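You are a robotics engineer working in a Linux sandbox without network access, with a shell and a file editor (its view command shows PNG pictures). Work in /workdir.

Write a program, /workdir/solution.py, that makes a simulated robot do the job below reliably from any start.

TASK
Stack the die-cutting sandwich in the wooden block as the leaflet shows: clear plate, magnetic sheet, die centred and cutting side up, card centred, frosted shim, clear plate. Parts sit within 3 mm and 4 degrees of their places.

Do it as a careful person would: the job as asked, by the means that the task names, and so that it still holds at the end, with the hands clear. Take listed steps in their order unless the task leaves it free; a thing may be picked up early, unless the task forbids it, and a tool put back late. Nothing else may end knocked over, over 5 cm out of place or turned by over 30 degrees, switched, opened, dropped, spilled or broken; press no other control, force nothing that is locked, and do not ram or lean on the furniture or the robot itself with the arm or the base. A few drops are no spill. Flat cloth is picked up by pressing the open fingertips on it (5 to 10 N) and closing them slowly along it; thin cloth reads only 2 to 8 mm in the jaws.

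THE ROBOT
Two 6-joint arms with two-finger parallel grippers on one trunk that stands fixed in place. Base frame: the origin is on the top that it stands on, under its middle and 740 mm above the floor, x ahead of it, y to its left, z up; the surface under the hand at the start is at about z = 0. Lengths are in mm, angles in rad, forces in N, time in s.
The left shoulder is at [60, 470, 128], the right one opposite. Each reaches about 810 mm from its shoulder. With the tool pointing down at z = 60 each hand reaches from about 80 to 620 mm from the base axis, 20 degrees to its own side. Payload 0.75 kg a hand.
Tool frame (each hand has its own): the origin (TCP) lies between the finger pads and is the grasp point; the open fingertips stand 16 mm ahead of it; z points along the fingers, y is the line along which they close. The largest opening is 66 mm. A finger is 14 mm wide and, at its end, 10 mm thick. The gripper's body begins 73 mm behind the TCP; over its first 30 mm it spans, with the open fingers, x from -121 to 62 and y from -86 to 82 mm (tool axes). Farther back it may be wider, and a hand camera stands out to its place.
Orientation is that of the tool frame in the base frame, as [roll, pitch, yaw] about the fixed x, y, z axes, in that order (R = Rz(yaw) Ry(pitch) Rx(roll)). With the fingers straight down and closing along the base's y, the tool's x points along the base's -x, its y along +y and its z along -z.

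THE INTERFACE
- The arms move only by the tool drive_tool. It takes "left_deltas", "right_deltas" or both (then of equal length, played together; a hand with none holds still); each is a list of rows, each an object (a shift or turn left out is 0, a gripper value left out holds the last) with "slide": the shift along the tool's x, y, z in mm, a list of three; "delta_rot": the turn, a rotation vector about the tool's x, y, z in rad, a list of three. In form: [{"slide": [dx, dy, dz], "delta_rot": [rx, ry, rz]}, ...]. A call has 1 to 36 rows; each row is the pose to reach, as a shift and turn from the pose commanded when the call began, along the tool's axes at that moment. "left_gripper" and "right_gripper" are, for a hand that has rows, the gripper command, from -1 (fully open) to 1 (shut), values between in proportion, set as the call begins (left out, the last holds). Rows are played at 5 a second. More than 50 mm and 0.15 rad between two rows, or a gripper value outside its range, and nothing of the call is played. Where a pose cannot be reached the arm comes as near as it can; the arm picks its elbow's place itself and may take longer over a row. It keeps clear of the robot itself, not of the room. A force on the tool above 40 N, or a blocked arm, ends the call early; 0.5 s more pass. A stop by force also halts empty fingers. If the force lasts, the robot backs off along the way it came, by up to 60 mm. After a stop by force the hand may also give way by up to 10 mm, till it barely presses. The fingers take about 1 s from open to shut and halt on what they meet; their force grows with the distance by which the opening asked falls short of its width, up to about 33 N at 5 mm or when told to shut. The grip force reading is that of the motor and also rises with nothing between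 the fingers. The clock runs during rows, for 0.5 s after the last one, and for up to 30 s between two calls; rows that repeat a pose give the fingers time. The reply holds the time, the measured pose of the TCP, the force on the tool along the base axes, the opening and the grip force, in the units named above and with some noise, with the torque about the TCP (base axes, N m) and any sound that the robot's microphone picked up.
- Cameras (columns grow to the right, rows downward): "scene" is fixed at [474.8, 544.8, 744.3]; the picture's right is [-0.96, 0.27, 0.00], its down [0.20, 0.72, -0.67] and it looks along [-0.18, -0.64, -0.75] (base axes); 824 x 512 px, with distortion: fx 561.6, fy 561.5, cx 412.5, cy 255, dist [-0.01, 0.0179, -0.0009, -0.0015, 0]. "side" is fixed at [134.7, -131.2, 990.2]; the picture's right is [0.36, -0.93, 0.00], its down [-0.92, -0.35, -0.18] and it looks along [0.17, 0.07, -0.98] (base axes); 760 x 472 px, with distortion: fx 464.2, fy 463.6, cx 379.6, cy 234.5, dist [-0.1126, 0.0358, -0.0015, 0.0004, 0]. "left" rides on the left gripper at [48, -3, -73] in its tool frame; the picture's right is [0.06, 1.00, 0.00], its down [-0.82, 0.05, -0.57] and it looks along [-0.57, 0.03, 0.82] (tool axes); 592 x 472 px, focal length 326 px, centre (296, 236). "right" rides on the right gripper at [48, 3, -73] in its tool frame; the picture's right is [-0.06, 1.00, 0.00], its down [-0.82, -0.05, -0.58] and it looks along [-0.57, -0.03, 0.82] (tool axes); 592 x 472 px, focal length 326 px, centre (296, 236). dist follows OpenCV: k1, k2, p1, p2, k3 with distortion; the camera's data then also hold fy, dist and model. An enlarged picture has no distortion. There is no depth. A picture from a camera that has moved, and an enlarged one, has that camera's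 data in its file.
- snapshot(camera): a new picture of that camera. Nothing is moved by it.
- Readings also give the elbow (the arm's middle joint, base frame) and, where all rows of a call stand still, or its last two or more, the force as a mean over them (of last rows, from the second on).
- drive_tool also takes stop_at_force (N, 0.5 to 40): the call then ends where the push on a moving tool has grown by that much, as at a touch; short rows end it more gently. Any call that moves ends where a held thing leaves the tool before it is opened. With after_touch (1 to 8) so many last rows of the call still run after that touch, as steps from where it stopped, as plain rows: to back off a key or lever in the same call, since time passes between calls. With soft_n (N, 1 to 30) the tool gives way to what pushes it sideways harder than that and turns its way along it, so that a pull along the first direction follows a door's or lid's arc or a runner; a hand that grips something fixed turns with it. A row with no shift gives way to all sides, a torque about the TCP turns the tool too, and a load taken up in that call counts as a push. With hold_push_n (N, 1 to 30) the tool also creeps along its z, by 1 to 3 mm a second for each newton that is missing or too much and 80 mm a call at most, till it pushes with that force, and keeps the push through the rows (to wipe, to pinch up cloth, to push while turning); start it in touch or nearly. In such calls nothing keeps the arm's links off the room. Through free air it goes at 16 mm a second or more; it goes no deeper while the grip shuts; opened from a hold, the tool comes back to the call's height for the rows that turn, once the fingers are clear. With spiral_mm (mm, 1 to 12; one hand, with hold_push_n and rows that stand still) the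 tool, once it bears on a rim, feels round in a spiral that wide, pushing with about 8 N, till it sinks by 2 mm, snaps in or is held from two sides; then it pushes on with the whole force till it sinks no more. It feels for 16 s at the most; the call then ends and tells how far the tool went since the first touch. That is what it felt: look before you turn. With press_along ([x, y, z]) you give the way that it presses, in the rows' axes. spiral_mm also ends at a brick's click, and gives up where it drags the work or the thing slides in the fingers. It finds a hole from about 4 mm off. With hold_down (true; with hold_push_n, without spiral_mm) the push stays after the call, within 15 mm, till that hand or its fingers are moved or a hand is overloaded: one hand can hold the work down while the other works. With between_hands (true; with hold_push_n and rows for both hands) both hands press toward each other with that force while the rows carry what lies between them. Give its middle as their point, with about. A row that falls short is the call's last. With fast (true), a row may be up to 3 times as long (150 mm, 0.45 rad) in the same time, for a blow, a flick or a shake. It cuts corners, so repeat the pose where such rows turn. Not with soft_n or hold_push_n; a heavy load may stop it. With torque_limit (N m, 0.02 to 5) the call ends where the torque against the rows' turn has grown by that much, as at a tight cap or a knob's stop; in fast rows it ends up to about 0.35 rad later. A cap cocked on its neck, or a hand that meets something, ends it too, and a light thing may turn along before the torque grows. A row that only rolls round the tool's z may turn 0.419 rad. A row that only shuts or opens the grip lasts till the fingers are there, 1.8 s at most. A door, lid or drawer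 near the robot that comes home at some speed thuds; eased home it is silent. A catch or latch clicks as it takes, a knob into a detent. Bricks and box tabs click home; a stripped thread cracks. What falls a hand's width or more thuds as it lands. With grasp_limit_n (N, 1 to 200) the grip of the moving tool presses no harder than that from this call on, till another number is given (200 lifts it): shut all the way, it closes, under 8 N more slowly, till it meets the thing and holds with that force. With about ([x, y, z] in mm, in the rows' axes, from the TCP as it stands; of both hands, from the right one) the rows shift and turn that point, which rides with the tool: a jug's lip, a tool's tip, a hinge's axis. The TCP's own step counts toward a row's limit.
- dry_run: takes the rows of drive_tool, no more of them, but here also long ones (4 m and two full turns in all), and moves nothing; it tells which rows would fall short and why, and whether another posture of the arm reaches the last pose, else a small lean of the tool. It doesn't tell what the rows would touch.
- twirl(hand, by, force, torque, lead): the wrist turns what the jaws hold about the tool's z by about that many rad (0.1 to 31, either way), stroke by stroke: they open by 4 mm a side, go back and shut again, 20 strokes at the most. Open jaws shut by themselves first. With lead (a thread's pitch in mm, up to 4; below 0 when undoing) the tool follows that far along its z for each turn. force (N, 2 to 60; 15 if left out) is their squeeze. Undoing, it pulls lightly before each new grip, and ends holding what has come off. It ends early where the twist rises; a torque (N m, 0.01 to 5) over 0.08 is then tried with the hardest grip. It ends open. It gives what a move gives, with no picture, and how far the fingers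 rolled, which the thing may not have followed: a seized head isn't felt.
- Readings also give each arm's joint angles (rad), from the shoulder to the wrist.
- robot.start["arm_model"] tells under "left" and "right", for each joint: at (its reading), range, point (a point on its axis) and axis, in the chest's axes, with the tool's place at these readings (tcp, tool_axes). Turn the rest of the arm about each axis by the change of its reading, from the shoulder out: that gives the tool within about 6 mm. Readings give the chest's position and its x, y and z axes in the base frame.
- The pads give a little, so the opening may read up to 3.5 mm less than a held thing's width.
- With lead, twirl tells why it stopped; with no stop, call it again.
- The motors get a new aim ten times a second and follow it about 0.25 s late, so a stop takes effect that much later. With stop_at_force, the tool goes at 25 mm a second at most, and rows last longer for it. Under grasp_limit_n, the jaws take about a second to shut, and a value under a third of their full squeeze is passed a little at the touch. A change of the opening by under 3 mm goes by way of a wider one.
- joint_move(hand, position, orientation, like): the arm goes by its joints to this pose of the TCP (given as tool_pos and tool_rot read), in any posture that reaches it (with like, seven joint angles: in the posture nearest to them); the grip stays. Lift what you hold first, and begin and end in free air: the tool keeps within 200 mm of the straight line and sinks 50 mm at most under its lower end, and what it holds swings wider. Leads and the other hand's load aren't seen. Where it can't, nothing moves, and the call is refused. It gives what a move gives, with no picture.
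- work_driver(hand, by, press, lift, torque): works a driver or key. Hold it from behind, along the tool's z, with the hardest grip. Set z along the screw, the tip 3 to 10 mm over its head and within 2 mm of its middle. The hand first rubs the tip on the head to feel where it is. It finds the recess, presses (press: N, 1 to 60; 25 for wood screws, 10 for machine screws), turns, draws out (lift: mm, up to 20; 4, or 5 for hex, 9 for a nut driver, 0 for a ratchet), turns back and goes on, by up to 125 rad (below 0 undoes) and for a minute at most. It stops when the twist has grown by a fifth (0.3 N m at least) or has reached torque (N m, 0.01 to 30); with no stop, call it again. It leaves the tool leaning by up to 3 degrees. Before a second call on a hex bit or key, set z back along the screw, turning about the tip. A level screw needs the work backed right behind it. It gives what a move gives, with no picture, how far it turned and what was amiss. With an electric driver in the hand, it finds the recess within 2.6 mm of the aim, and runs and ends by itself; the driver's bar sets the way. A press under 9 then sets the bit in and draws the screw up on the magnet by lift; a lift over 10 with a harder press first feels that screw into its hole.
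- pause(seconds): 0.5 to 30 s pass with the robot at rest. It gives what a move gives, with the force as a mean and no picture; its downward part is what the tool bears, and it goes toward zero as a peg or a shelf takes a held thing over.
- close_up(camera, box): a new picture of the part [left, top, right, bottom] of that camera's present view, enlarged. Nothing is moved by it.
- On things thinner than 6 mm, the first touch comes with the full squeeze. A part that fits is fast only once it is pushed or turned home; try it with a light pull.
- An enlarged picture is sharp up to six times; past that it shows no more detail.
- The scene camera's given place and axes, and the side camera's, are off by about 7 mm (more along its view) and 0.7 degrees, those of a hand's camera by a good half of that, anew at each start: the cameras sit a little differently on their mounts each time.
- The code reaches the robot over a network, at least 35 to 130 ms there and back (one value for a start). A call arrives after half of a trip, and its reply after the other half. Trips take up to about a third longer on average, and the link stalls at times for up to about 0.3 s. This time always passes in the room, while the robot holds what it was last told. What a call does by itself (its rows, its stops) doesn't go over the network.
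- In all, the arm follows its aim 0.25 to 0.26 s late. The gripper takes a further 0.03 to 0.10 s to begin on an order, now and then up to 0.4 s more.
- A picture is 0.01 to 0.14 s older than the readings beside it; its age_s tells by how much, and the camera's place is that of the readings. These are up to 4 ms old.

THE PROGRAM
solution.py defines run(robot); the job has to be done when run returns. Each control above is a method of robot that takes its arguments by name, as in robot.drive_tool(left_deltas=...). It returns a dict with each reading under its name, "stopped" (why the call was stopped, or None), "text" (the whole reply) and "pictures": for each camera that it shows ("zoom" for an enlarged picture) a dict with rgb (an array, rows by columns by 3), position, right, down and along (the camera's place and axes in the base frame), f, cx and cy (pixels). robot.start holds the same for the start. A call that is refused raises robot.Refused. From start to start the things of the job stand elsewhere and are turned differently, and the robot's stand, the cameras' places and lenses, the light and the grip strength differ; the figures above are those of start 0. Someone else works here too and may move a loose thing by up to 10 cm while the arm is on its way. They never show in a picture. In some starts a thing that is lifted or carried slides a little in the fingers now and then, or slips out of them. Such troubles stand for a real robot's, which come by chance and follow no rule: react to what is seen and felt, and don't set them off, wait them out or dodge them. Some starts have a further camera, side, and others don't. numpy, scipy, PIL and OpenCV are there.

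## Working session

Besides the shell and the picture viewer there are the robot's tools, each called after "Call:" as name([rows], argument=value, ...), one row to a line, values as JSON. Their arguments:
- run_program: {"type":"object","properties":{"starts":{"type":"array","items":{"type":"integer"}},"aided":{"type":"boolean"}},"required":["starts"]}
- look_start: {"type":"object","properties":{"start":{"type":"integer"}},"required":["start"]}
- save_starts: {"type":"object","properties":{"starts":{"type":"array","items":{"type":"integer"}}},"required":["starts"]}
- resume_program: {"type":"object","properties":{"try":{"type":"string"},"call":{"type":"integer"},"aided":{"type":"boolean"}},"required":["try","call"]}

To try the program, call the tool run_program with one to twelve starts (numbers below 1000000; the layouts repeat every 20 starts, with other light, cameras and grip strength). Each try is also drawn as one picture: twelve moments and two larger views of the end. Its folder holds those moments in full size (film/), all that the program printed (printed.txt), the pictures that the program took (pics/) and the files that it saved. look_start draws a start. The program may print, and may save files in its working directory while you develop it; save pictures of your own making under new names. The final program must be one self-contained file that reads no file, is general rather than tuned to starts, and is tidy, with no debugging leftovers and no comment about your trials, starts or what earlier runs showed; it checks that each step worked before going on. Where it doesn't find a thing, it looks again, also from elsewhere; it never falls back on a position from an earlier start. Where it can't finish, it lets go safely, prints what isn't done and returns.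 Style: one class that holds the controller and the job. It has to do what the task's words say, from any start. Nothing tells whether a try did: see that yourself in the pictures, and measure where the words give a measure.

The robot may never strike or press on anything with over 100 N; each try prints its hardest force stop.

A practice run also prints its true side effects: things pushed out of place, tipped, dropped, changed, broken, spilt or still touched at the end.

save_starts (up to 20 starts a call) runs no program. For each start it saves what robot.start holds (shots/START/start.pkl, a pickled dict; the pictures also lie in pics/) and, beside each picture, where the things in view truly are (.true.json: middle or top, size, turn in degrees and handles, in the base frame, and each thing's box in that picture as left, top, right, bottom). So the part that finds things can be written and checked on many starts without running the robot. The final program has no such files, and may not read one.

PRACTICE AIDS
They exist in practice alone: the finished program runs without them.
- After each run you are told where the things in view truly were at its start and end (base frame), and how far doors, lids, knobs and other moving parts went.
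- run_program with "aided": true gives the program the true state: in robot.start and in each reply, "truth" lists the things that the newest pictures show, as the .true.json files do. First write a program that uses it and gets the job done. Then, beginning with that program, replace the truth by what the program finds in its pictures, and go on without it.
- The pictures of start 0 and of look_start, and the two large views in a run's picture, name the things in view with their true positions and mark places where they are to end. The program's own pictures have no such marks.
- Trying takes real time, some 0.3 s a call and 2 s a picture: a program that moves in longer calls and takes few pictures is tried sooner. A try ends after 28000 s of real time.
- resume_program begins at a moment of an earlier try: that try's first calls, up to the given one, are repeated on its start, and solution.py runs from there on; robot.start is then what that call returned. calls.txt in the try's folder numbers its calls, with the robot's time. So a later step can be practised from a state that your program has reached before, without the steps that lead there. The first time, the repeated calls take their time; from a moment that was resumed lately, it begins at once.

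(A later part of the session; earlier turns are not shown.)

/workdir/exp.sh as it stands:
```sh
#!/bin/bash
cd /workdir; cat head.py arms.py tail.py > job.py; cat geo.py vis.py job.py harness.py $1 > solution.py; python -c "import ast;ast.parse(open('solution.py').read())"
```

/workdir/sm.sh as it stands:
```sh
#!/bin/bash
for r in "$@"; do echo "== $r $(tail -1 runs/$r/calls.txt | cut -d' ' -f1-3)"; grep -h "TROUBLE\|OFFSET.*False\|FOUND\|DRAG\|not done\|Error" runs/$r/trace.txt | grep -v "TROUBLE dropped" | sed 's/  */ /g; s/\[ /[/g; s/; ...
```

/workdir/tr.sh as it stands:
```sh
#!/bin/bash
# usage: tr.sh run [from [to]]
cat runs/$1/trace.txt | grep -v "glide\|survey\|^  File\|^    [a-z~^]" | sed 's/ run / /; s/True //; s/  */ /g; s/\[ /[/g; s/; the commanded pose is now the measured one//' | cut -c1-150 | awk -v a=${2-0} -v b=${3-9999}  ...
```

```bash
cd /workdir; for r in runs/035_*; do echo == $r; grep -h "anchor\|survey\|Error" $r/trace.txt | grep -v "look #" | sed 's/  */ /g; s/\[ /[/g' | cut -c1-260; done
```

```text
== runs/035_start100
7 anchor left [-17.6 7.43] [0 0 0]
16 anchor right [7.59 -9.48] [0 0 0]
16 survey ('lower', [-76, -206], 90) ('upper', [-74, 210], 90) ('magne', [56, -210], 90) ('die', [75, 59], 90) ('card', [76, -46], 90) ('shim', [56, 210], 90) ('block', [-69, -9], 168)
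== runs/035_start101
8 anchor left [-15.15 8.37] [0 0 0]
17 anchor right [-5.1 7.12] [0 0 0]
17 survey ('lower', [-76, -206], 90) ('upper', [-74, 208], 90) ('magne', [56, -208], 90) ('die', [75, 61], 90) ('card', [76, -48], 90) ('shim', [56, 210], 90) ('block', [-75, 13], 156)
== runs/035_start102
7 anchor left [-17.88 -10.66] [0 0 0]
16 anchor right [10.35 12.1 ] [0 0 0]
16 survey ('lower', [-74, -200], 90) ('upper', [-76, 210], 90) ('magne', [56, -208], 90) ('die', [75, 59], 90) ('card', [76, -44], 90) ('shim', [56, 210], 90) ('block', [-35, -21], 84)
== runs/035_start103
8 anchor left [-11.82 17.12] [0 0 0]
17 anchor right [-12.15 -14.58] [0 0 0]
17 survey ('lower', [-76, -208], 90) ('upper', [-74, 210], 90) ('magne', [54, -210], 90) ('die', [75, 61], 90) ('card', [76, -44], 90) ('shim', [56, 210], 90) ('block', [-81, -33], 90)
== runs/035_start104
9 anchor left [-4.15 16.46] [0 0 0]
18 anchor right [-3.91 3.36] [0 0 0]
18 survey ('lower', [-74, -196], 90) ('upper', [-76, 206], 90) ('magne', [56, -210], 90) ('die', [75, 61], 90) ('card', [76, -44], 90) ('shim', [56, 210], 90) ('block', [-95, 43], 162)
== runs/035_start105
8 anchor left [2.77 15.83] [0 0 0]
17 anchor right [3.01 -3.35] [0 0 0]
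17 survey ('lower', [-76, -206], 90) ('upper', [-74, 204], 90) ('magne', [54, -210], 90) ('die', [75, 61], 90) ('card', [76, -46], 90) ('shim', [56, 210], 90) ('block', [-69, -57], 6)
== runs/035_start106
8 anchor left [4.67 5.29] [0 0 0]
17 anchor right [-11.92 -0.15] [0 0 0]
17 survey ('lower', [-74, -208], 90) ('upper', [-74, 210], 90) ('magne', [56, -208], 90) ('die', [75, 59], 90) ('card', [76, -44], 90) ('shim', [56, 210], 90) ('block', [-47, -1], 78)
== runs/035_start107
7 anchor left [-4.01 3.82] [0 0 0]
16 anchor right [9.27 2. ] [0 0 0]
16 survey ('lower', [-74, -204], 90) ('upper', [-74, 208], 90) ('magne', [56, -208], 90) ('die', [75, 61], 90) ('card', [76, -44], 90) ('shim', [56, 210], 90) ('block', [-37, 7], 78)
== runs/035_start108
9 anchor left [10.76 11.19] [0 0 0]
18 anchor right [-15.44 -3.84] [0 0 0]
18 survey ('lower', [-76, -208], 90) ('upper', [-74, 210], 90) ('magne', [56, -208], 90) ('die', [75, 61], 90) ('card', [76, -44], 90) ('shim', [56, 210], 90) ('block', [-65, 25], 60)
== runs/035_start109
8 anchor left [1.21 9.61] [0 0 0]
17 anchor right [-1.13 -7.73] [0 0 0]
17 survey ('lower', [-76, -206], 90) ('upper', [-74, 202], 90) ('magne', [56, -208], 90) ('die', [75, 61], 90) ('card', [76, -46], 90) ('shim', [56, 210], 90) ('block', [-67, -23], 168)
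== runs/035_start114
7 anchor left [-1.83 -3.43] [0 0 0]
16 anchor right [8.3 2.44] [0 0 0]
16 survey ('lower', [-74, -208], 90) ('upper', [-74, 210], 90) ('magne', [56, -210], 90) ('die', [75, 61], 90) ('card', [76, -44], 90) ('shim', [56, 210], 90) ('block', [-45, -11], 90)
== runs/035_start115
8 anchor left [-4.68 0.37] [0 0 0]
17 anchor right [-1.46 1.16] [0 0 0]
17 survey ('lower', [-76, -204], 90) ('upper', [-76, 202], 90) ('magne', [56, -208], 90) ('die', [75, 61], 90) ('card', [76, -46], 90) ('shim', [56, 210], 90) ('block', [-45, -11], 90)
```

```bash
cd /workdir; ./exp.sh /dev/null
```

```text
(no output)
```

Call:
run_program(starts=[204,209,212,214,215,216,217,200], aided=true)

```text
start 204: the program ran to its end; ended at 1278 s after 287 calls; force stops 0; side effects: none; picture: runs/036_start204/film.png
truly, at the start (base frame, mm): lay-up block middle [262.0, 98.0, 29.0], turned -20.0 degrees; narrow cutting plate middle [286.0, 271.0, 19.0], turned -92.0 degrees; narrow magnetic sheet middle [404.0, -153.0, 18.0], turned -92.0 degrees; snowflake die middle [432.0, 117.0, 18.0], turned -92.0 degrees; card panel middle [429.0, 12.0, 18.0], turned -92.0 degrees; narrow frosted shim middle [416.0, 267.0, 18.0], turned -92.0 degrees; narrow cutting plate middle [274.0, -149.0, 19.0], turned -92.0 degrees; green project board middle [355.0, 59.0, 9.0], turned -92.0 degrees; sandwich leaflet middle [641.0, 72.0, 133.0], turned -92.0 degrees
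truly, at the end (base frame, mm): lay-up block middle [248.0, 103.0, 29.0], turned -18.0 degrees; narrow cutting plate middle [286.0, 271.0, 19.0], turned -92.0 degrees; narrow magnetic sheet middle [404.0, -153.0, 18.0], turned -92.0 degrees; snowflake die middle [432.0, 117.0, 18.0], turned -92.0 degrees; card panel middle [429.0, 12.0, 18.0], turned -92.0 degrees; narrow frosted shim middle [416.0, 267.0, 18.0], turned -92.0 degrees; narrow cutting plate middle [251.0, 117.0, 49.0], turned -18.0 degrees
er plate is no longer where it was
TROUBLE the lower plate isn't to be found
not done: ['lower plate', 'magnet', 'die', 'card', 'shim', 'upper plate']

start 209: the program ran to its end; ended at 455 s after 292 calls; force stops 0; side effects: none; picture: runs/036_start209/film.png
truly, at the start (base frame, mm): lay-up block middle [201.0, 49.0, 31.0], turned 171.0 degrees; narrow cutting plate middle [195.0, 280.0, 19.0], turned -90.0 degrees; narrow magnetic sheet middle [325.0, -140.0, 18.0], turned -90.0 degrees; snowflake die middle [345.0, 130.0, 18.0], turned -90.0 degrees; card panel middle [345.0, 25.0, 18.0], turned -90.0 degrees; narrow frosted shim middle [325.0, 280.0, 18.0], turned -90.0 degrees; narrow cutting plate middle [195.0, -140.0, 19.0], turned -90.0 degrees; green project board middle [270.0, 70.0, 9.0], turned -90.0 degrees; sandwich leaflet middle [538.0, 56.0, 133.0], turned -89.0 degrees
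truly, at the end (base frame, mm): lay-up block middle [201.0, 49.0, 31.0], turned 171.0 degrees; narrow cutting plate middle [201.0, 49.0, 45.0], turned -9.0 degrees; narrow magnetic sheet middle [201.0, 49.0, 39.0], turned 170.0 degrees; card panel middle [200.0, 50.0, 42.0], turned -10.0 degrees; narrow frosted shim middle [201.0, 49.0, 43.0], turned -10.0 degrees; narrow cutting plate middle [201.0, 50.0, 37.0], turned 171.0 degrees
not done: []

start 212: the program ran to its end; ended at 1094 s after 696 calls; force stops 1, the hardest at 40 N; side effects: none; picture: runs/036_start212/film.png
truly, at the start (base frame, mm): lay-up block middle [220.0, 66.0, 31.0], turned -92.0 degrees; narrow cutting plate middle [197.0, 277.0, 19.0], turned -92.0 degrees; narrow magnetic sheet middle [314.0, -147.0, 18.0], turned -92.0 degrees; snowflake die middle [342.0, 123.0, 18.0], turned -92.0 degrees; card panel middle [339.0, 18.0, 18.0], turned -92.0 degrees; narrow frosted shim middle [326.0, 273.0, 18.0], turned -92.0 degrees; narrow cutting plate middle [184.0, -143.0, 19.0], turned -92.0 degrees; green project board middle [265.0, 65.0, 9.0], turned -92.0 degrees; sandwich leaflet middle [537.0, 70.0, 133.0], turned -90.0 degrees
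truly, at the end (base frame, mm): lay-up block middle [230.0, 63.0, 31.0], turned -94.0 degrees; narrow cutting plate middle [229.0, 62.0, 45.0], turned -93.0 degrees; narrow magnetic sheet middle [230.0, 62.0, 39.0], turned -94.0 degrees; snowflake die middle [228.0, 68.0, 40.0], turned -97.0 degrees; card panel middle [230.0, 63.0, 42.0], turned -93.0 degrees; narrow frosted shim middle [230.0, 62.0, 43.0], turned -93.0 degrees; narrow cutting plate middle [230.0, 63.0, 37.0], turned -94.0 degrees
E the fingers missed the card
TROUBLE the fingers missed the card
TROUBLE the fingers missed the card
TROUBLE the fingers missed the card
not done: []

start 214: the program ran to its end; ended at 462 s after 313 calls; force stops 0; side effects: none; picture: runs/036_start214/film.png
truly, at the start (base frame, mm): lay-up block middle [274.0, 5.0, 31.0], turned -90.0 degrees; narrow cutting plate middle [245.0, 215.0, 19.0], turned -90.0 degrees; narrow magnetic sheet middle [373.0, -206.0, 18.0], turned -90.0 degrees; snowflake die middle [394.0, 64.0, 18.0], turned -90.0 degrees; card panel middle [394.0, -41.0, 18.0], turned -90.0 degrees; narrow frosted shim middle [375.0, 214.0, 18.0], turned -90.0 degrees; narrow cutting plate middle [243.0, -205.0, 19.0], turned -90.0 degrees; green project board middle [319.0, 4.0, 9.0], turned -90.0 degrees; sandwich leaflet middle [595.0, -21.0, 133.0], turned -90.0 degrees
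truly, at the end (base frame, mm): lay-up block middle [274.0, 4.0, 31.0], turned -90.0 degrees; narrow cutting plate middle [274.0, 4.0, 45.0], turned -90.0 degrees; narrow magnetic sheet middle [273.0, 5.0, 39.0], turned -90.0 degrees; snowflake die middle [273.0, 5.0, 40.0], turned -90.0 degrees; card panel middle [275.0, 3.0, 42.0], turned -90.0 degrees; narrow frosted shim middle [274.0, 4.0, 43.0], turned -90.0 degrees; narrow cutting plate middle [273.0, 5.0, 37.0], turned -90.0 degrees
not done: []

start 215: the program ran to its end; ended at 428 s after 302 calls; force stops 0; side effects: none; picture: runs/036_start215/film.png
truly, at the start (base frame, mm): lay-up block middle [224.0, 64.0, 31.0], turned -90.0 degrees; narrow cutting plate middle [196.0, 274.0, 19.0], turned -90.0 degrees; narrow magnetic sheet middle [323.0, -147.0, 18.0], turned -90.0 degrees; snowflake die middle [345.0, 123.0, 18.0], turned -90.0 degrees; card panel middle [344.0, 18.0, 18.0], turned -90.0 degrees; narrow frosted shim middle [326.0, 273.0, 18.0], turned -90.0 degrees; narrow cutting plate middle [193.0, -146.0, 19.0], turned -90.0 degrees; green project board middle [269.0, 64.0, 9.0], turned -90.0 degrees; sandwich leaflet middle [545.0, 59.0, 133.0], turned -91.0 degrees
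truly, at the end (base frame, mm): lay-up block middle [224.0, 63.0, 31.0], turned -90.0 degrees; narrow cutting plate middle [224.0, 63.0, 45.0], turned -90.0 degrees; narrow magnetic sheet middle [224.0, 64.0, 39.0], turned -90.0 degrees; snowflake die middle [225.0, 61.0, 40.0], turned -90.0 degrees; card panel middle [224.0, 63.0, 42.0], turned -90.0 degrees; narrow frosted shim middle [224.0, 63.0, 43.0], turned -90.0 degrees; narrow cutting plate middle [224.0, 63.0, 37.0], turned -90.0 degrees
not done: []

start 216: the program ran to its end; ended at 452 s after 323 calls; force stops 0; side effects: none; picture: runs/036_start216/film.png
truly, at the start (base frame, mm): lay-up block middle [220.0, 66.0, 31.0], turned -88.0 degrees; narrow cutting plate middle [183.0, 275.0, 19.0], turned -88.0 degrees; narrow magnetic sheet middle [326.0, -141.0, 18.0], turned -88.0 degrees; snowflake die middle [338.0, 129.0, 18.0], turned -88.0 degrees; card panel middle [341.0, 24.0, 18.0], turned -88.0 degrees; narrow frosted shim middle [313.0, 279.0, 18.0], turned -88.0 degrees; narrow cutting plate middle [196.0, -145.0, 19.0], turned -88.0 degrees; green project board middle [264.0, 67.0, 9.0], turned -88.0 degrees; sandwich leaflet middle [540.0, 38.0, 133.0], turned -91.0 degrees
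truly, at the end (base frame, mm): lay-up block middle [219.0, 64.0, 31.0], turned -89.0 degrees; narrow cutting plate middle [220.0, 64.0, 45.0], turned -89.0 degrees; narrow magnetic sheet middle [219.0, 63.0, 39.0], turned -89.0 degrees; snowflake die middle [218.0, 62.0, 40.0], turned -89.0 degrees; card panel middle [220.0, 64.0, 42.0], turned -88.0 degrees; narrow frosted shim middle [219.0, 64.0, 43.0], turned -88.0 degrees; narrow cutting plate middle [220.0, 63.0, 37.0], turned -89.0 degrees
not done: []

start 217: the program ran to its end; ended at 435 s after 303 calls; force stops 0; side effects: none; picture: runs/036_start217/film.png
truly, at the start (base frame, mm): lay-up block middle [269.0, 40.0, 31.0], turned -81.0 degrees; narrow cutting plate middle [284.0, 230.0, 19.0], turned -91.0 degrees; narrow magnetic sheet middle [409.0, -192.0, 18.0], turned -91.0 degrees; snowflake die middle [432.0, 78.0, 18.0], turned -91.0 degrees; card panel middle [431.0, -27.0, 18.0], turned -91.0 degrees; narrow frosted shim middle [414.0, 228.0, 18.0], turned -91.0 degrees; narrow cutting plate middle [279.0, -190.0, 19.0], turned -91.0 degrees; green project board middle [356.0, 19.0, 9.0], turned -91.0 degrees; sandwich leaflet middle [641.0, 34.0, 133.0], turned -89.0 degrees
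truly, at the end (base frame, mm): lay-up block middle [269.0, 40.0, 31.0], turned -81.0 degrees; narrow cutting plate middle [270.0, 39.0, 45.0], turned -81.0 degrees; narrow magnetic sheet middle [269.0, 40.0, 39.0], turned -81.0 degrees; snowflake die middle [269.0, 40.0, 40.0], turned -81.0 degrees; card panel middle [270.0, 40.0, 42.0], turned -81.0 degrees; narrow frosted shim middle [269.0, 40.0, 43.0], turned -81.0 degrees; narrow cutting plate middle [269.0, 40.0, 37.0], turned -81.0 degrees
not done: []

start 200: the program ran to its end; ended at 1040 s after 565 calls; force stops 0; side effects: narrow plate a is still touched; narrow shim is still touched; picture: runs/036_start200/film.png
truly, at the start (base frame, mm): lay-up block middle [299.0, -49.0, 31.0], turned -13.0 degrees; narrow cutting plate middle [288.0, 178.0, 19.0], turned -89.0 degrees; narrow magnetic sheet middle [424.0, -240.0, 18.0], turned -89.0 degrees; snowflake die middle [440.0, 31.0, 18.0], turned -89.0 degrees; card panel middle [442.0, -74.0, 18.0], turned -89.0 degrees; narrow frosted shim middle [418.0, 180.0, 18.0], turned -89.0 degrees; narrow cutting plate middle [294.0, -241.0, 19.0], turned -89.0 degrees; green project board middle [366.0, -30.0, 9.0], turned -89.0 degrees; sandwich leaflet middle [638.0, -42.0, 133.0], turned -89.0 degrees
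truly, at the end (base frame, mm): lay-up block middle [300.0, -53.0, 31.0], turned -12.0 degrees; narrow cutting plate middle [224.0, 471.0, 255.0], turned -2.0 degrees; narrow magnetic sheet middle [300.0, -53.0, 39.0], turned 167.0 degrees; snowflake die middle [303.0, -50.0, 40.0], turned 167.0 degrees; card panel middle [300.0, -53.0, 42.0], turned 168.0 degrees; narrow frosted shim middle [223.0, 471.0, 253.0], turned -2.0 degrees; narrow cutting plate middle [300.0, -53.0, 37.0], turned 168.0 degrees
TROUBLE the block isn't to be found
not done: ['upper plate']
```

```bash
cd /workdir; N=40 ./sm.sh 036_start204 036_start209 036_start212 036_start214 036_start215 036_start216 036_start217 036_start200
```

```text
== 036_start204 287 1277.9 s
211 OFFSET lower plate [-0.57 -9.82 9.36 -20.59 0.11 0.54] False
211 FOUND lower plate #20-22 [-108, 39, 35] -18 20 TRUE ([-109, 36, 35], -18, 19)
STOP 4 (left hand): the held thing left the tool
639 OFFSET lower plate [-0.19 4.92 11.25 0.29 -0.79 -0.19] False
639 FOUND lower plate #25-53 [-108, 46, 37] -16 2 TRUE ([-106, 54, 40], -16, 63)
TROUBLE the lower plate is no longer where it was
1264 FOUND lower plate #56-99 [-108, 46, 37] -16 2 TRUE ([-106, 54, 40], -16, 63)
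TROUBLE the lower plate isn't to be found
not done: ['lower plate', 'magnet', 'die', 'card', 'shim', 'upper plate']
== 036_start209 292 455.0 s
372 FOUND shim #46-48 [-69, -20, 36] -10 1 TRUE ([-69, -21, 34], -10, 0)
not done: []
== 036_start212 696 1093.9 s
198 OFFSET die [1.68 -5.41 -0. 0. 0. -1.18] False
STOP 1 (left hand): the force on the tool passed its limit at 40 N (the readings are from after the stop)
220 OFFSET die [11.89 5.72 -0. 0. 0. 1.9 ] False
TROUBLE the die is no longer where it was
236 OFFSET die [10.7 5.09 -0. 0. 0. 1.36] False
434 OFFSET card [-0.13 -2.39 7.74 2.25 -5.53 1.84] False
434 FOUND card #63-64 [-45, 0, 40] -89 6 TRUE ([-46, -1, 40], -89, 6)
550 OFFSET card [0.08 0.61 7.91 0.61 -6.23 1.48] False
550 FOUND card #77-78 [-41, -1, 40] -89 6 TRUE ([-42, -2, 40], -89, 6)
TROUBLE the fingers missed the card
595 OFFSET card [-1.56 1.44 7.06 0. -5.53 -1.1 ] False
595 FOUND card #81-82 [-41, 0, 40] 88 6 TRUE ([-41, 0, 39], 89, 5)
TROUBLE the fingers missed the card
633 OFFSET card [-1.78 2.11 6.93 -0.07 -5.38 -1.92] False
633 FOUND card #85-86 [-40, 0, 39] 87 5 TRUE ([-40, 0, 39], 88, 5)
TROUBLE the fingers missed the card
671 OFFSET card [-2.08 2.58 6.78 0.02 -5.36 -1.56] False
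671 FOUND card #89-90 [-39, 1, 39] 88 5 TRUE ([-39, 1, 39], 88, 5)
TROUBLE the fingers missed the card
713 OFFSET card [-2.17 2.54 6.82 0.05 -5.31 -1.39] False
713 FOUND card #93-94 [-38, 1, 39] 88 5 TRUE ([-39, 1, 39], 88, 5)
TROUBLE the fingers missed the card
750 OFFSET card [-2.42 2.6 6.88 -0.03 -5.2 -1.25] False
750 FOUND card #97-98 [-38, 1, 39] 88 5 TRUE ([-38, 1, 39], 88, 5)
TROUBLE the fingers missed the card
790 OFFSET card [-2.5 2.59 6.67 -0.06 -5.31 -1.46] False
790 FOUND card #101-102 [-37, 1, 39] 87 5 TRUE ([-38, 1, 39], 88, 5)
TROUBLE the fingers missed the card
828 OFFSET card [-3.23 2.69 6.28 0.01 -4.89 -1.24] False
828 FOUND card #105-106 [-37, 2, 39] 88 5 TRUE ([-37, 1, 39], 88, 5)
TROUBLE the fingers missed the card
868 OFFSET card [-4.08 2.3 5.4 0.01 -4.29 -1.78] False
868 FOUND card #109-110 [-36, 2, 38] 87 4 TRUE ([-37, 2, 38], 87, 4)
TROUBLE the fingers missed the card
908 OFFSET card [-4.26 2.13 5.38 0.01 -4.12 -1.76] False
908 FOUND card #113-114 [-36, 2, 38] 87 4 TRUE ([-36, 2, 38], 87, 4)
TROUBLE the fingers missed the card
946 OFFSET card [-4.6 2.04 5.18 -0.11 -3.98 -2.09] False
946 FOUND card #117-118 [-35, 3, 38] 86 4 TRUE ([-35, 2, 37], 87, 4)
TROUBLE the fingers missed the card
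== 036_start214 313 462.3 s
217 OFFSET die [-1.88 -0.98 -0. 0. 0. -0.28] False
not done: []
== 036_start215 302 427.9 s
204 OFFSET die [3.09 1.01 -0. 0. 0. 0.78] False
252 OFFSET die [2.6 1.03 -0. 0. 0. 0.27] False
not done: []
== 036_start216 323 451.8 s
200 OFFSET die [-0.62 -3.21 -0. 0. 0. -0.22] False
242 OFFSET die [-2.98 -1.37 -0. 0. 0. 5.04] False
342 FOUND shim #46-47 [55, 210, 8] -90 0 TRUE ([55, 210, 9], -90, 0)
not done: []
== 036_start217 303 435.2 s
243 OFFSET die [-1.9 -0.31 -0. 0. 0. -0.04] False
not done: []
== 036_start200 565 1040.2 s
209 OFFSET die [0.17 4.64 -0. 0. -0. -2.17] False
275 OFFSET die [2.05 -0.88 -0. -0. 0. -0.04] False
415 OFFSET card [8.16 12.3 1.38 -0.29 -0.22 8.97] False
415 FOUND card #48-49 [-55, -15, 34] -3 0 TRUE ([-55, -15, 34], -3, 0)
614 OFFSET upper plate [-0.95 8.08 11.1 4.11 1.87 -1.91] False
614 FOUND upper plate #72-74 [-65, -19, 44] -14 4 TRUE ([-65, -22, 39], -11, 7)
677 FOUND upper plate #78-79 [-75, 216, 9] 90 1 TRUE ([-74, 214, 11], -90, 0)
786 OFFSET upper plate [0.54 5. 6.84 3.21 -1.47 0.16] False
786 FOUND upper plate #91-93 [-64, -17, 42] -13 4 TRUE ([-64, -21, 40], -11, 6)
1031 FOUND block #102-125 [-66, -22, 22] -13 0 TRUE ([-66, -22, 22], -13, 0)
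TROUBLE the block isn't to be found
not done: ['upper plate']
```

```bash
cd /workdir; cat t25.py t26.py; python t25.py 'runs/036_*'
```

```text
import pickle,glob,sys,numpy as np
# die just before and after each release over the block
for run in sorted(sum((glob.glob('/workdir/runs/'+a) for a in sys.argv[1:]),[])):
    try: _,T=pickle.load(open(run+'/truth.pkl','rb'))
    except Exception: continue
    rows=[]
    for n,call,t,things,lg,rg in T:
        d={th['name'].split()[-1]:th for th in things}
        if 'die' in d and 'block' in d and lg is not None:
            a=np.radians(d['block']['yaw']); v=np.subtract(d['die']['centre'],d['block']['centre'])
            rows.append((n,min(lg,rg),round(v[0]*np.cos(a)+v[1]*np.sin(a),1),round(-v[0]*np.sin(a)+v[1]*np.cos(a),1),d['die']['foot_top_z'],d['die']['tilt'],d['block']['centre'][:2]))
    for a,b in zip(rows,rows[1:]):
        if abs(a[1]-39.6)<1.5 and b[1]>44 and abs(a[2])<15 and abs(a[3])<15: print(run[14:],a[0],'before',*a[2:],'after',*b[2:])
import pickle,sys
_,T=pickle.load(open('/workdir/runs/%s/truth.pkl'%sys.argv[1],'rb')); S=pickle.load(open('/workdir/runs/%s/states.pkl'%sys.argv[1],'rb'))
for n,call,t,things,lg,rg in T:
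    if int(sys.argv[2])<=n<=int(sys.argv[3]) and n in S:
        s=S[n]['state']; h=S[n]['hand']
        print(n,t,s[h+'_tool_pos'],s[h+'_force'],s[h+'_finger_gap'],*[(th['name'].split()[-1][:3],*[int(c) for c in th['centre'][:2]],[int(z) for z in th['foot_top_z']],int(th['yaw']),th['tilt']) for th in things if th['name'].split()[-1] in sys.argv[4:]])
```

```bash
cd /workdir; ./tr.sh 036_start204 0 215 | head -120
```

```text
 >> 1 close_up block (262.0, 98.0, 29.0, -20.0, 1)
9 anchor left [5.15 23.24] [0 -100 0]
10 anchor left [0.8 6.06] [0 50 0]
12 anchor left [-0.16 -1.31] [0 0 0]
21 anchor right [0.64 2.55] [0 0 0]
21 plan lower plate 8.92 left [-15.2 0. 1.68] [20. 0.] 180.0 12 7.0
59 look #4 c14 locate view False [-0.64 -2.55 -1.19] [-0.15 -2.09 -3.26] tip [-153.14 67.99 98.71] gap 65.9
59 recognise block [-88.74 44.04 -2.4 ] [1.85 -1.6 -17.92] 0.76
59 plan lower plate 8.51 left [-15.2 0. 1.68] [20. 0.] 180.0 12 7.0
70 look #5 c18 locate view [-0.89 0.43 -0.23] [0.89 -1.16 2.75] tip [-77.1 -251.34 74.39] gap 65.9
70 recognise lower plate [-74.7 -209.82 8. ] [0. 0. 90.] 0.75
70 plan lower plate 9.89 left [-15.2 0. 2.07] [25. 0.] 180.0 12 7.0
82 look #6 c22 pick hover [-3.99 -7.66 3.47] [-1.87 -2.44 -2.42] tip [-76. -194.3 66.56] gap 65.9
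84 align 0 [0.96 -2.93 4.9 ] [-0.41 -0.49 -0.17] [7.6 -11.25 -10.45 -1.16 -0.97 -4.94]
86 align 1 [-0.74 1.64 -0.32] [0.02 0.22 0.16] [6.53 -11.88 -7.4 1.72 -1.68 -4. ]
86 look #7 c25 step pick [-4.09 -7.58 3.43] [-1.74 -2.53 -2.57] tip [-74.07 -196.18 22.35] gap 65.9
86 hover lower plate [-74.9 -208.08 8. ] 0.98
93 settle [-75.44 -191.86 1.81]
96 jaws [-75.14 -193.43 2.33]
96 shut lower plate 55.3 [0.55 0.03 -7.74] 8.0
98 rise [-74.05 -196.47 54.02] 55.3
102 look #8 c35 place carry_over [-8.21 -9.26 1.4 ] [-1.03 -0.67 -4.3 ] tip [-107.44 48.45 51.98] gap 55.3
102 held [1.64 0.05 -0.03 -0. 0.17 0.28] 0.83 55.3
104 align 0 [0.35 -0.9 1.91] [-0.25 -0.2 -0.05] [7.18 -8.36 -1.93 -9.26 -2.51 8.74]
104 look #9 c38 place sight_in [-9.14 -9.4 1.11] [-0.82 -0.53 -4.36] tip [-106.14 49.31 44.75] gap 55.3
104 held [-0.29 -0.01 0.08 -0. -0.05 -0.02] 0.7 55.3
104 block [-0.17 -0.48 -0.02 -0. -0. 0.01] 0.4
108 rise [-106.71 49.81 61.14] 55.3
110 look #10 c41 locate view False [-9.14 -9.4 1.11] [-0.82 -0.53 -4.36] tip [-150.12 65.84 97.11] gap 55.3
110 recognise block [-100.92 35.27 -1.15] [1.21 0.06 -18.93] 0.76
112 look #11 c43 place carry_over [-8.27 -9.24 1.57] [-1.08 -0.69 -4.32] tip [-115.5 41.64 63.37] gap 55.3
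112 held [0.24 0.11 -0.24 0. 0.14 0.12] 0.75 55.3
115 align 0 [0. 1.16 0.31] [0.26 -0.09 0.04] [7.07 -8.33 -0.23 -9.11 2.17 7.56]
115 look #12 c46 place sight_in [-9.01 -9.18 1.45] [-0.97 -0.67 -4.35] tip [-117.07 39. 47.1 ] gap 55.3
115 held [0.19 -0.06 0.17 0. -0.1 -0.09] 0.79 55.3
115 block [-1.89 4.27 0.08 -0. -0. 0.02] 0.39
 >> 50 drive_tool block (262.0, 97.0, 29.0, -20.0, 1)
121 look #13 c53 place sight_in [-9.94 -9.31 1.59] [-0.99 -0.52 -4.51] tip [-115.92 38. 35.5 ] gap 55.3
121 held [-0.57 0.04 0.18 0. -0.11 0.04] 0.71 55.3
121 block [1.93 -0.47 -0.01 -0. -0. 0. ] 0.33
 >> 55 drive_tool plate2 (-2.0 -6.1) z [45.0, 55.0] yaw -1 tilt 4
 >> 56 drive_tool block (262.0, 97.0, 29.0, -19.0, 1)
 >> 56 drive_tool plate2 (-1.8 -7.0) z [42.0, 56.0] yaw -2 tilt 7
 >> 57 drive_tool block (257.0, 98.0, 29.0, -20.0, 1)
 >> 57 drive_tool plate (-1.3 0.6) z [32.0, 45.0] yaw 0 tilt 8
127 settle [-114.98 43.64 17.53]
127 gate lower plate [-0.99 -3.65 4.54] [1.81 1.08 0.08]
 >> 59 drive_tool block (253.0, 107.0, 29.0, -20.0, 1)
129 rise [-120.68 51.72 44.45] 54.6
130 look #14 c61 place carry_over [-8.41 -9.09 1.06] [-1.04 -0.66 -4.36] tip [-118.5 46.12 57.66] gap 54.6
130 slid? [6.18 -1.31 3.18 -2.26 -0.03 0.14] 0.23 0.46
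130 held [0.95 -0.17 0.5 -0. -0.94 -0.51] 0.46 54.6
132 align 0 [-0.31 -0.91 -0.04] [0.01 0.13 -0.02] [7.28 -5.28 -4.36 -4.68 0.81 4.97]
132 look #15 c64 place sight_in [-8.69 -9.02 1.53] [-1.05 -0.62 -4.37] tip [-116.94 41.35 47.53] gap 54.6
132 slid? [-4.7 -1.44 2.72 -1.18 0.81 0.66] 0.38 0.32
132 held [-1.67 -0.2 0.38 0. -0.5 -0.25] 0.32 54.6
132 block [-0.52 2.42 0.05 -0. -0. 0.02] 0.49
 >> 68 drive_tool plate2 (6.0 -10.6) z [43.0, 63.0] yaw 0 tilt 9
 >> 71 drive_tool block (253.0, 106.0, 29.0, -20.0, 1)
 >> 72 drive_tool plate2 (5.6 -9.7) z [42.0, 64.0] yaw 0 tilt 10
142 look #16 c74 place sight_in [-9.6 -9.33 1.47] [-1.02 -0.62 -4.46] tip [-116.48 38.55 30.52] gap 54.5
142 slid? [7.62 -0.51 4.86 -4.61 -3.01 0.69] 0.57 0.09
142 held [7.62 -0.51 4.86 -4.61 -3.01 0.69] 0.57 54.5
142 block [0.34 -1.05 -0.02 0. 0. -0.01] 0.32
 >> 75 drive_tool plate2 (6.0 -10.6) z [41.0, 65.0] yaw 0 tilt 11
 >> 76 drive_tool plate (6.0 -10.6) z [38.0, 68.0] yaw 0 tilt 14
 >> 77 drive_tool plate (5.6 -9.7) z [35.0, 72.0] yaw 0 tilt 18
 >> 78 drive_tool plate (5.6 -9.7) z [34.0, 72.0] yaw 0 tilt 19
149 settle [-115.89 38.3 26.41]
149 gate lower plate [-8.24 6.32 -3.83] [8.06 3.05 0.36]
 >> 81 drive_tool block (249.0, 109.0, 29.0, -20.0, 1)
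151 rise [-125.58 51.72 36.65] 53.1
153 look #17 c83 place carry_over [-7.67 -9.06 0.93] [-1.24 -0.49 -4.27] tip [-124.71 50.38 53.16] gap 53.1
153 slid? [9.88 -1.44 2.72 -1.72 -2.1 0.09] 0.25 0.23
153 held [1.95 -0.41 0.05 -0. -0.97 0.82] 0.23 53.1
156 align 0 [-0.19 -0.24 2.03] [-0.35 0.04 -0.06] [6.56 -12.75 -1. -4.29 -1.37 3.91]
156 look #18 c86 place sight_in [-8.1 -9.27 0.85] [-1.11 -0.4 -4.27] tip [-124.38 44.65 41.5 ] gap 53.1
156 slid? [3.4 -0.8 3.29 -5.59 -2.05 0.06] 0.37 0.17
156 held [3.4 -0.8 3.29 -5.59 -2.05 0.06] 0.37 53.1
156 block [-3.91 4.13 0.08 -0. -0. 0.01] 0.41
 >> 90 drive_tool block (250.0, 109.0, 29.0, -20.0, 1)
 >> 90 drive_tool plate2 (0.3 -9.5) z [44.0, 61.0] yaw 0 tilt 11
 >> 91 snapshot plate2 (0.3 -9.5) z [44.0, 61.0] yaw 0 tilt 11
161 look #19 c92 place sight_in [-8.39 -9.02 0.66] [-1.19 -0.38 -4.36] tip [-125.12 45.7 27.4 ] gap 53.1
161 slid? [6.94 -0.77 3.48 -5.49 -2.16 0.08] 0.39 0.34
161 held [1.25 -0.57 0.5 0. -1.39 0.65] 0.34 53.1
161 block [-0.38 2.34 0.05 -0. -0. 0.01] 0.2
 >> 93 drive_tool plate2 (0.3 -9.5) z [41.0, 61.0] yaw 0 tilt 12
 >> 94 drive_tool plate (-0.1 -8.5) z [39.0, 58.0] yaw 0 tilt 11
 >> 95 drive_tool plate (0.3 -9.5) z [39.0, 58.0] yaw 0 tilt 11
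 >> 96 drive_tool block (250.0, 108.0, 29.0, -20.0, 1)
 >> 98 drive_tool plate (-0.1 -8.5) z [39.0, 58.0] yaw 0 tilt 12
 >> 99 drive_tool plate (0.3 -9.5) z [39.0, 57.0] yaw 0 tilt 12
170 settle [-124.8 45.17 22.5 ]
170 gate lower plate [0.66 -0.54 0.07] [-0.24 -0.14 -0.2 ]
 >> 101 drive_tool plate (0.3 -9.5) z [33.0, 56.0] yaw 0 tilt 19
172 jaws [-124.41 43.57 22.2 ]
174 rise [-123.35 43.75 40.41] 63.0
176 look #20 c104 locate view False [-8.39 -9.02 0.66] [-1.19 -0.38 -4.36] tip [-160.8 59.85 92.41] gap 65.8
176 recognise lower plate [-116.69 31.78 41.4 ] [0.56 -0.55 -19.95] 0.44
176 options ([-115, 35, 34, 18], 0.49) ([-114, 35, 34, 18], 0.59) ([-128, 40, 42, 24], 0.49) ([6, -26, 38, 20], 0.38) ([19, -13, 34, 17], 0.18)
176 seek lower plate 1 [-114.36 35.39 33.59] [-18.38 2.75 -19.82] 0.59
198 look #21 c106 seek view [-3.61 -6.67 -0.3 ] [-1.79 -1.34 -3.43] tip [-137.37 100.9 96.37] gap 65.8
198 options ([-109, 38, 34, 25], 0.24) ([-114, 40, 39, 12], 0.29) ([-95, 35, 37, 32], -0.04) ([-134, 11, 23, 48], 0.11)
198 seek lower plate 2 [-114.33 40.21 38.52] [-10.34 5.34 -19.82] 0.29
211 look #22 c108 seek view False [-3.61 -6.67 -0.3 ] [-1.79 -1.34 -3.43] tip [-185.3 -15.07 101.08] gap 65.8
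211 options ([-110, 38, 37, 20], 0.39) ([-108, 39, 34, 20], 0.6) ([-108, 40, 43, 3], 0.48) ([-106, 45, 37, 17], 0.47) ([-112, 28, 42, 2], 0.24)
211 OFFSET lower plate [-0.57 -9.82 9.36 -20.59 0.11 0.54] False
211 FOUND lower plate #20-22 [-108, 39, 35] -18 20 TRUE ([-109, 36, 35], -18, 19)
211 plan lower plate 29.73 left [-0. 3.26 -8.99] [0. 19.97] 180.0 12 0.0
211 plan lower plate 39.28 left [-19.57 3.65 -7.19] [18.6 21.17] 180.0 12 0.0
```

```bash
cd /workdir; for r in 212 214 215 216 217 200 209; do echo == $r; grep -n "" runs/036_start$r/trace.txt | awk '/shut die/{f=1} f{print} /OFFSET die/{if(f) exit}' | grep -v "glide\|align" | cut -d: -f2- | sed 's/  */ /g; s/\[ /[/g' | cut -c1-150 | tail -16; done
```

```text
== 212
182 look #24 c109 place sight_in True [-3.11 -12.68 0.12] [-4.24 1.32 1.83] tip [-45.14 0.66 50.81] gap 39.6
182 held [0.04 0.1 -0.1 -0. -0. 0.15] 1.11 39.6
182 block [-3.5 -0.78 0. 0. 0. -0.01] 0.63
186 look #25 c114 place sight_in True [-2.55 -13.46 1.11] [-3.2 1.78 1.85] tip [-47.98 -0.76 38.9 ] gap 39.6
186 held [0.01 0.08 0.06 0. -0. -0.17] 1.08 39.6
186 block [-0.33 0.91 0. 0. 0. 0. ] 0.1
 >> 116 drive_tool die (0.1 -3.0) z [44.0, 48.0] yaw 0 tilt 1
 >> 117 drive_tool die (1.1 -4.0) z [44.0, 47.0] yaw 0 tilt 1
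190 settle [-49.96 -0.48 32.9 ]
190 gate die [1.25 -0.04 0.12] [0.09 0.06 -0.06]
 >> 119 drive_tool die (1.2 -5.0) z [39.0, 41.0] yaw -1 tilt 0
192 jaws [-50.2 -0.37 32.71]
194 rise [-49.95 -0.98 51.3 ] 49.0
198 look #26 c122 locate view True [-2.81 -13.18 0.97] [-2.95 1.83 1.64] tip [-50.19 59.79 96.78] gap 65.5
198 recognise die [-50.3 -1.49 30. ] [0. 0. 88.75] 1.04
198 OFFSET die [1.68 -5.41 -0. 0. 0. -1.18] False
== 214
201 look #23 c118 place carry_over True [-3.87 -0.14 -0.43] [-3.1 2.17 -0.91] tip [-46.9 6.42 53.57] gap 39.6
201 held [-0.03 -0.01 0.07 -0. -0. 0.49] 1.06 39.6
203 look #24 c120 place sight_in True [-3.87 0.01 -0.51] [-3.04 2.1 -0.85] tip [-46.31 1.09 44.8 ] gap 39.6
203 held [-0.04 0.01 0.03 0. 0. 0.05] 1.07 39.6
203 block [0.08 -0.3 0. 0. 0. -0. ] 0.68
207 look #25 c124 place sight_in False [-3.87 0.01 -0.51] [-3.04 2.1 -0.85] tip [-46.41 0.82 37. ] gap 39.6
207 held [0.08 0.17 -0.16 0. -0. -0.07] 1.03 39.6
207 block [-0.2 0.96 0. 0. 0. -0. ] 0.55
209 settle [-47. 2.06 32.72]
209 gate die [0.85 -0.94 0.76] [-0.9 -0.37 -0.01]
 >> 127 drive_tool die (-2.0 -1.0) z [39.0, 41.0] yaw 0 tilt 0
211 jaws [-46.23 0.56 32.81]
213 rise [-46.04 0.14 55.5 ] 48.8
217 look #26 c130 locate view True [-2.88 -0.33 -0.08] [-3.4 2.01 -1.01] tip [-46.66 60.1 94.44] gap 65.9
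217 recognise die [-45.83 1.8 30. ] [0. 0. 89.72] 0.94
217 OFFSET die [-1.88 -0.98 -0. 0. 0. -0.28] False
== 215
188 look #25 c116 place sight_in False [-2.05 2.38 -0.07] [-0.23 1.86 2.96] tip [-44.27 -1.94 45.26] gap 39.6
188 held [0.03 0.08 -0.03 -0. 0. 0.09] 1.12 39.6
188 block [0.17 -0.06 0. 0. 0. -0.01] 0.84
192 look #26 c121 place sight_in False [-2.05 2.38 -0.07] [-0.23 1.86 2.96] tip [-45.14 -2.05 37.97] gap 39.6
192 held [-0. 0.18 -0.33 -0. -0. -0.01] 1.11 39.6
192 block [-0.17 -0.05 0. 0. 0. -0. ] 0.6
 >> 124 drive_tool die (-1.0 0.0) z [46.0, 49.0] yaw 0 tilt 1
 >> 125 drive_tool die (-1.0 0.0) z [46.0, 49.0] yaw 0 tilt 1
197 settle [-45.24 -1.95 32.67]
197 gate die [0.35 -0.38 0.48] [-0.43 0.03 -0.63]
 >> 126 drive_tool die (2.0 1.0) z [39.0, 41.0] yaw 1 tilt 0
199 jaws [-45.15 -2.08 32.07]
200 rise [-45.4 -1.15 51.78] 48.8
204 look #27 c129 locate view True [-2.43 2.38 -0.32] [-0.16 1.92 2.9 ] tip [-47.04 58.36 95.61] gap 65.4
204 recognise die [-44.19 -5.35 30. ] [0. 0. -89.09] 1.06
204 OFFSET die [3.09 1.01 -0. 0. 0. 0.78] False
== 216
179 look #23 c116 place carry_over False [4.01 -1.69 1.15] [-1.68 1.26 2.43] tip [-44.77 5.88 56.11] gap 39.8
179 held [0.11 0.43 0.14 -0. 0. 0.33] 1.13 39.8
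186 look #24 c120 place sight_in False [4.01 -1.69 1.15] [-1.68 1.26 2.43] tip [-44.55 0.73 45.14] gap 39.8
186 held [-0.03 -0.05 0.13 0. 0. 0.03] 1.12 39.8
186 block [-1.96 -0.94 0. 0. 0. -0.02] 0.5
190 look #25 c125 place sight_in False [4.01 -1.69 1.15] [-1.68 1.26 2.43] tip [-46.47 -0.38 38.24] gap 39.8
190 held [0.05 0.25 -0.33 0. -0. 0.06] 1.11 39.8
190 block [1.21 -1.41 0. 0. 0. 0. ] 0.39
193 settle [-46.68 0.25 33.05]
193 gate die [0.62 -0.54 0.08] [-0.2 -0.1 -0.13]
 >> 129 drive_tool die (-1.1 -3.0) z [39.0, 41.0] yaw 0 tilt 0
195 jaws [-46.57 0.55 32.35]
196 rise [-46.67 0.8 53.66] 48.7
200 look #26 c132 locate view True [3.2 -1.32 1.79] [-1.21 1.4 2.28] tip [-46.82 59.97 97.19] gap 65.7
200 recognise die [-48.29 -0.1 30. ] [0. 0. 89.22] 1.06
200 OFFSET die [-0.62 -3.21 -0. 0. 0. -0.22] False
== 217
226 look #29 c145 place carry_over True [-0.67 3.95 0.93] [0.47 -1.21 0.52] tip [-85.87 23.61 56.66] gap 39.8
226 held [-0.05 -0.39 0.59 0. -0. 0.01] 1.12 39.8
228 look #30 c147 place sight_in True [-0.73 3.96 1.08] [0.49 -1.15 0.51] tip [-84.22 20.58 45.43] gap 39.8
228 held [0.04 0.13 -0.16 -0. 0. -0.03] 1.1 39.8
228 block [0.02 0. 0. 0. 0. -0. ] 0.62
232 look #31 c151 place sight_in True [-0.56 3.97 1.1 ] [0.51 -1.2 0.52] tip [-85.1 20.49 37.47] gap 39.8
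232 held [0.03 0.28 -0.43 0. 0. 0.02] 1.07 39.8
232 block [-0.11 0.72 0. 0. 0. -0. ] 0.55
236 settle [-85.05 21.41 32.88]
236 gate die [0.37 -1.07 0.19] [-0.41 -0.17 -0.01]
 >> 156 drive_tool die (-2.0 0.3) z [39.0, 41.0] yaw 0 tilt 0
238 jaws [-84.65 21.18 32.88]
240 rise [-84.08 19.98 53.09] 48.9
243 look #32 c159 locate view True [0.58 5.13 0.9 ] [0.72 -1.06 0.64] tip [-98.51 80. 96.89] gap 65.6
243 recognise die [-87.65 21.66 30. ] [0. 0. -80.49] 0.87
243 OFFSET die [-1.9 -0.31 -0. 0. 0. -0.04] False
== 200
186 held [0.08 -0.57 0.45 -0. 0. 0.54] 1.09 39.5
193 look #21 c106 place sight_in True [2.97 16.32 -2.85] [1.84 3.15 0.76] tip [-64.89 -17.75 48.27] gap 39.5
193 held [0.03 -0.08 0.08 0. -0. 0.05] 1.07 39.5
193 block [0.07 0.1 0. 0. 0. 0. ] 0.53
198 look #22 c111 place sight_in True [3.01 16.36 -2.84] [1.91 3.23 0.75] tip [-65.76 -18.18 39.68] gap 39.5
198 held [-0.03 0.08 0.01 0. 0. 0.05] 1.05 39.5
198 block [0.05 0.13 0. 0. 0. 0. ] 0.56
201 settle [-65.68 -18.57 34.48]
201 gate die [-1.18 0.17 -0.04] [-1.22 0.02 1.01]
 >> 115 drive_tool sheet (-0.7 -1.2) z [38.0, 39.0] yaw 0 tilt 0
 >> 115 drive_tool die (0.2 -5.1) z [39.0, 41.0] yaw -2 tilt 0
203 jaws [-65.97 -18.24 33.07]
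204 rise [-65.91 -18.46 54.47] 48.7
209 look #23 c118 locate view False [3.01 16.36 -2.84] [1.91 3.23 0.75] tip [-123.38 0.13 100.15] gap 66.0
209 recognise die [-67.11 -21.03 27.71] [-0.15 0.16 -15.58] 1.03
209 OFFSET die [0.17 4.64 -0. 0. -0. -2.17] False
== 209
218 block [0.03 0.02 0. 0. 0. 0. ] 0.62
223 look #28 c136 place sight_in True [1.96 4.27 -0.9 ] [2.25 -2.03 -4.71] tip [-68.23 -20.08 38.7 ] gap 39.8
223 held [0.05 0.25 -0.46 -0. 0. -0.02] 1.08 39.8
223 block [-0.09 -0.04 0. 0. 0. -0. ] 0.5
 >> 137 drive_tool die (-0.2 1.0) z [46.0, 48.0] yaw -1 tilt 1
 >> 138 drive_tool die (-0.2 1.0) z [44.0, 47.0] yaw -1 tilt 1
 >> 139 drive_tool die (0.0 -0.0) z [42.0, 45.0] yaw -1 tilt 1
 >> 140 drive_tool die (-1.0 -0.2) z [42.0, 45.0] yaw -1 tilt 1
227 settle [-67.23 -19.5 33. ]
227 gate die [-0.94 -0.59 0.05] [-0.03 -0.03 0.59]
 >> 141 drive_tool die (-1.0 -0.2) z [39.0, 41.0] yaw -1 tilt 0
229 jaws [-67.35 -18.86 32.5 ]
231 rise [-68.09 -18.21 51.01] 48.8
236 look #29 c144 locate view False [1.96 4.27 -0.9 ] [2.25 -2.03 -4.71] tip [-125.92 -9.54 96.45] gap 65.6
236 recognise die [-68.23 -20.21 30. ] [0. 0. -10.41] 0.99
236 OFFSET die [-1.19 -0.54 -0. 0. 0. -0.54] True
```

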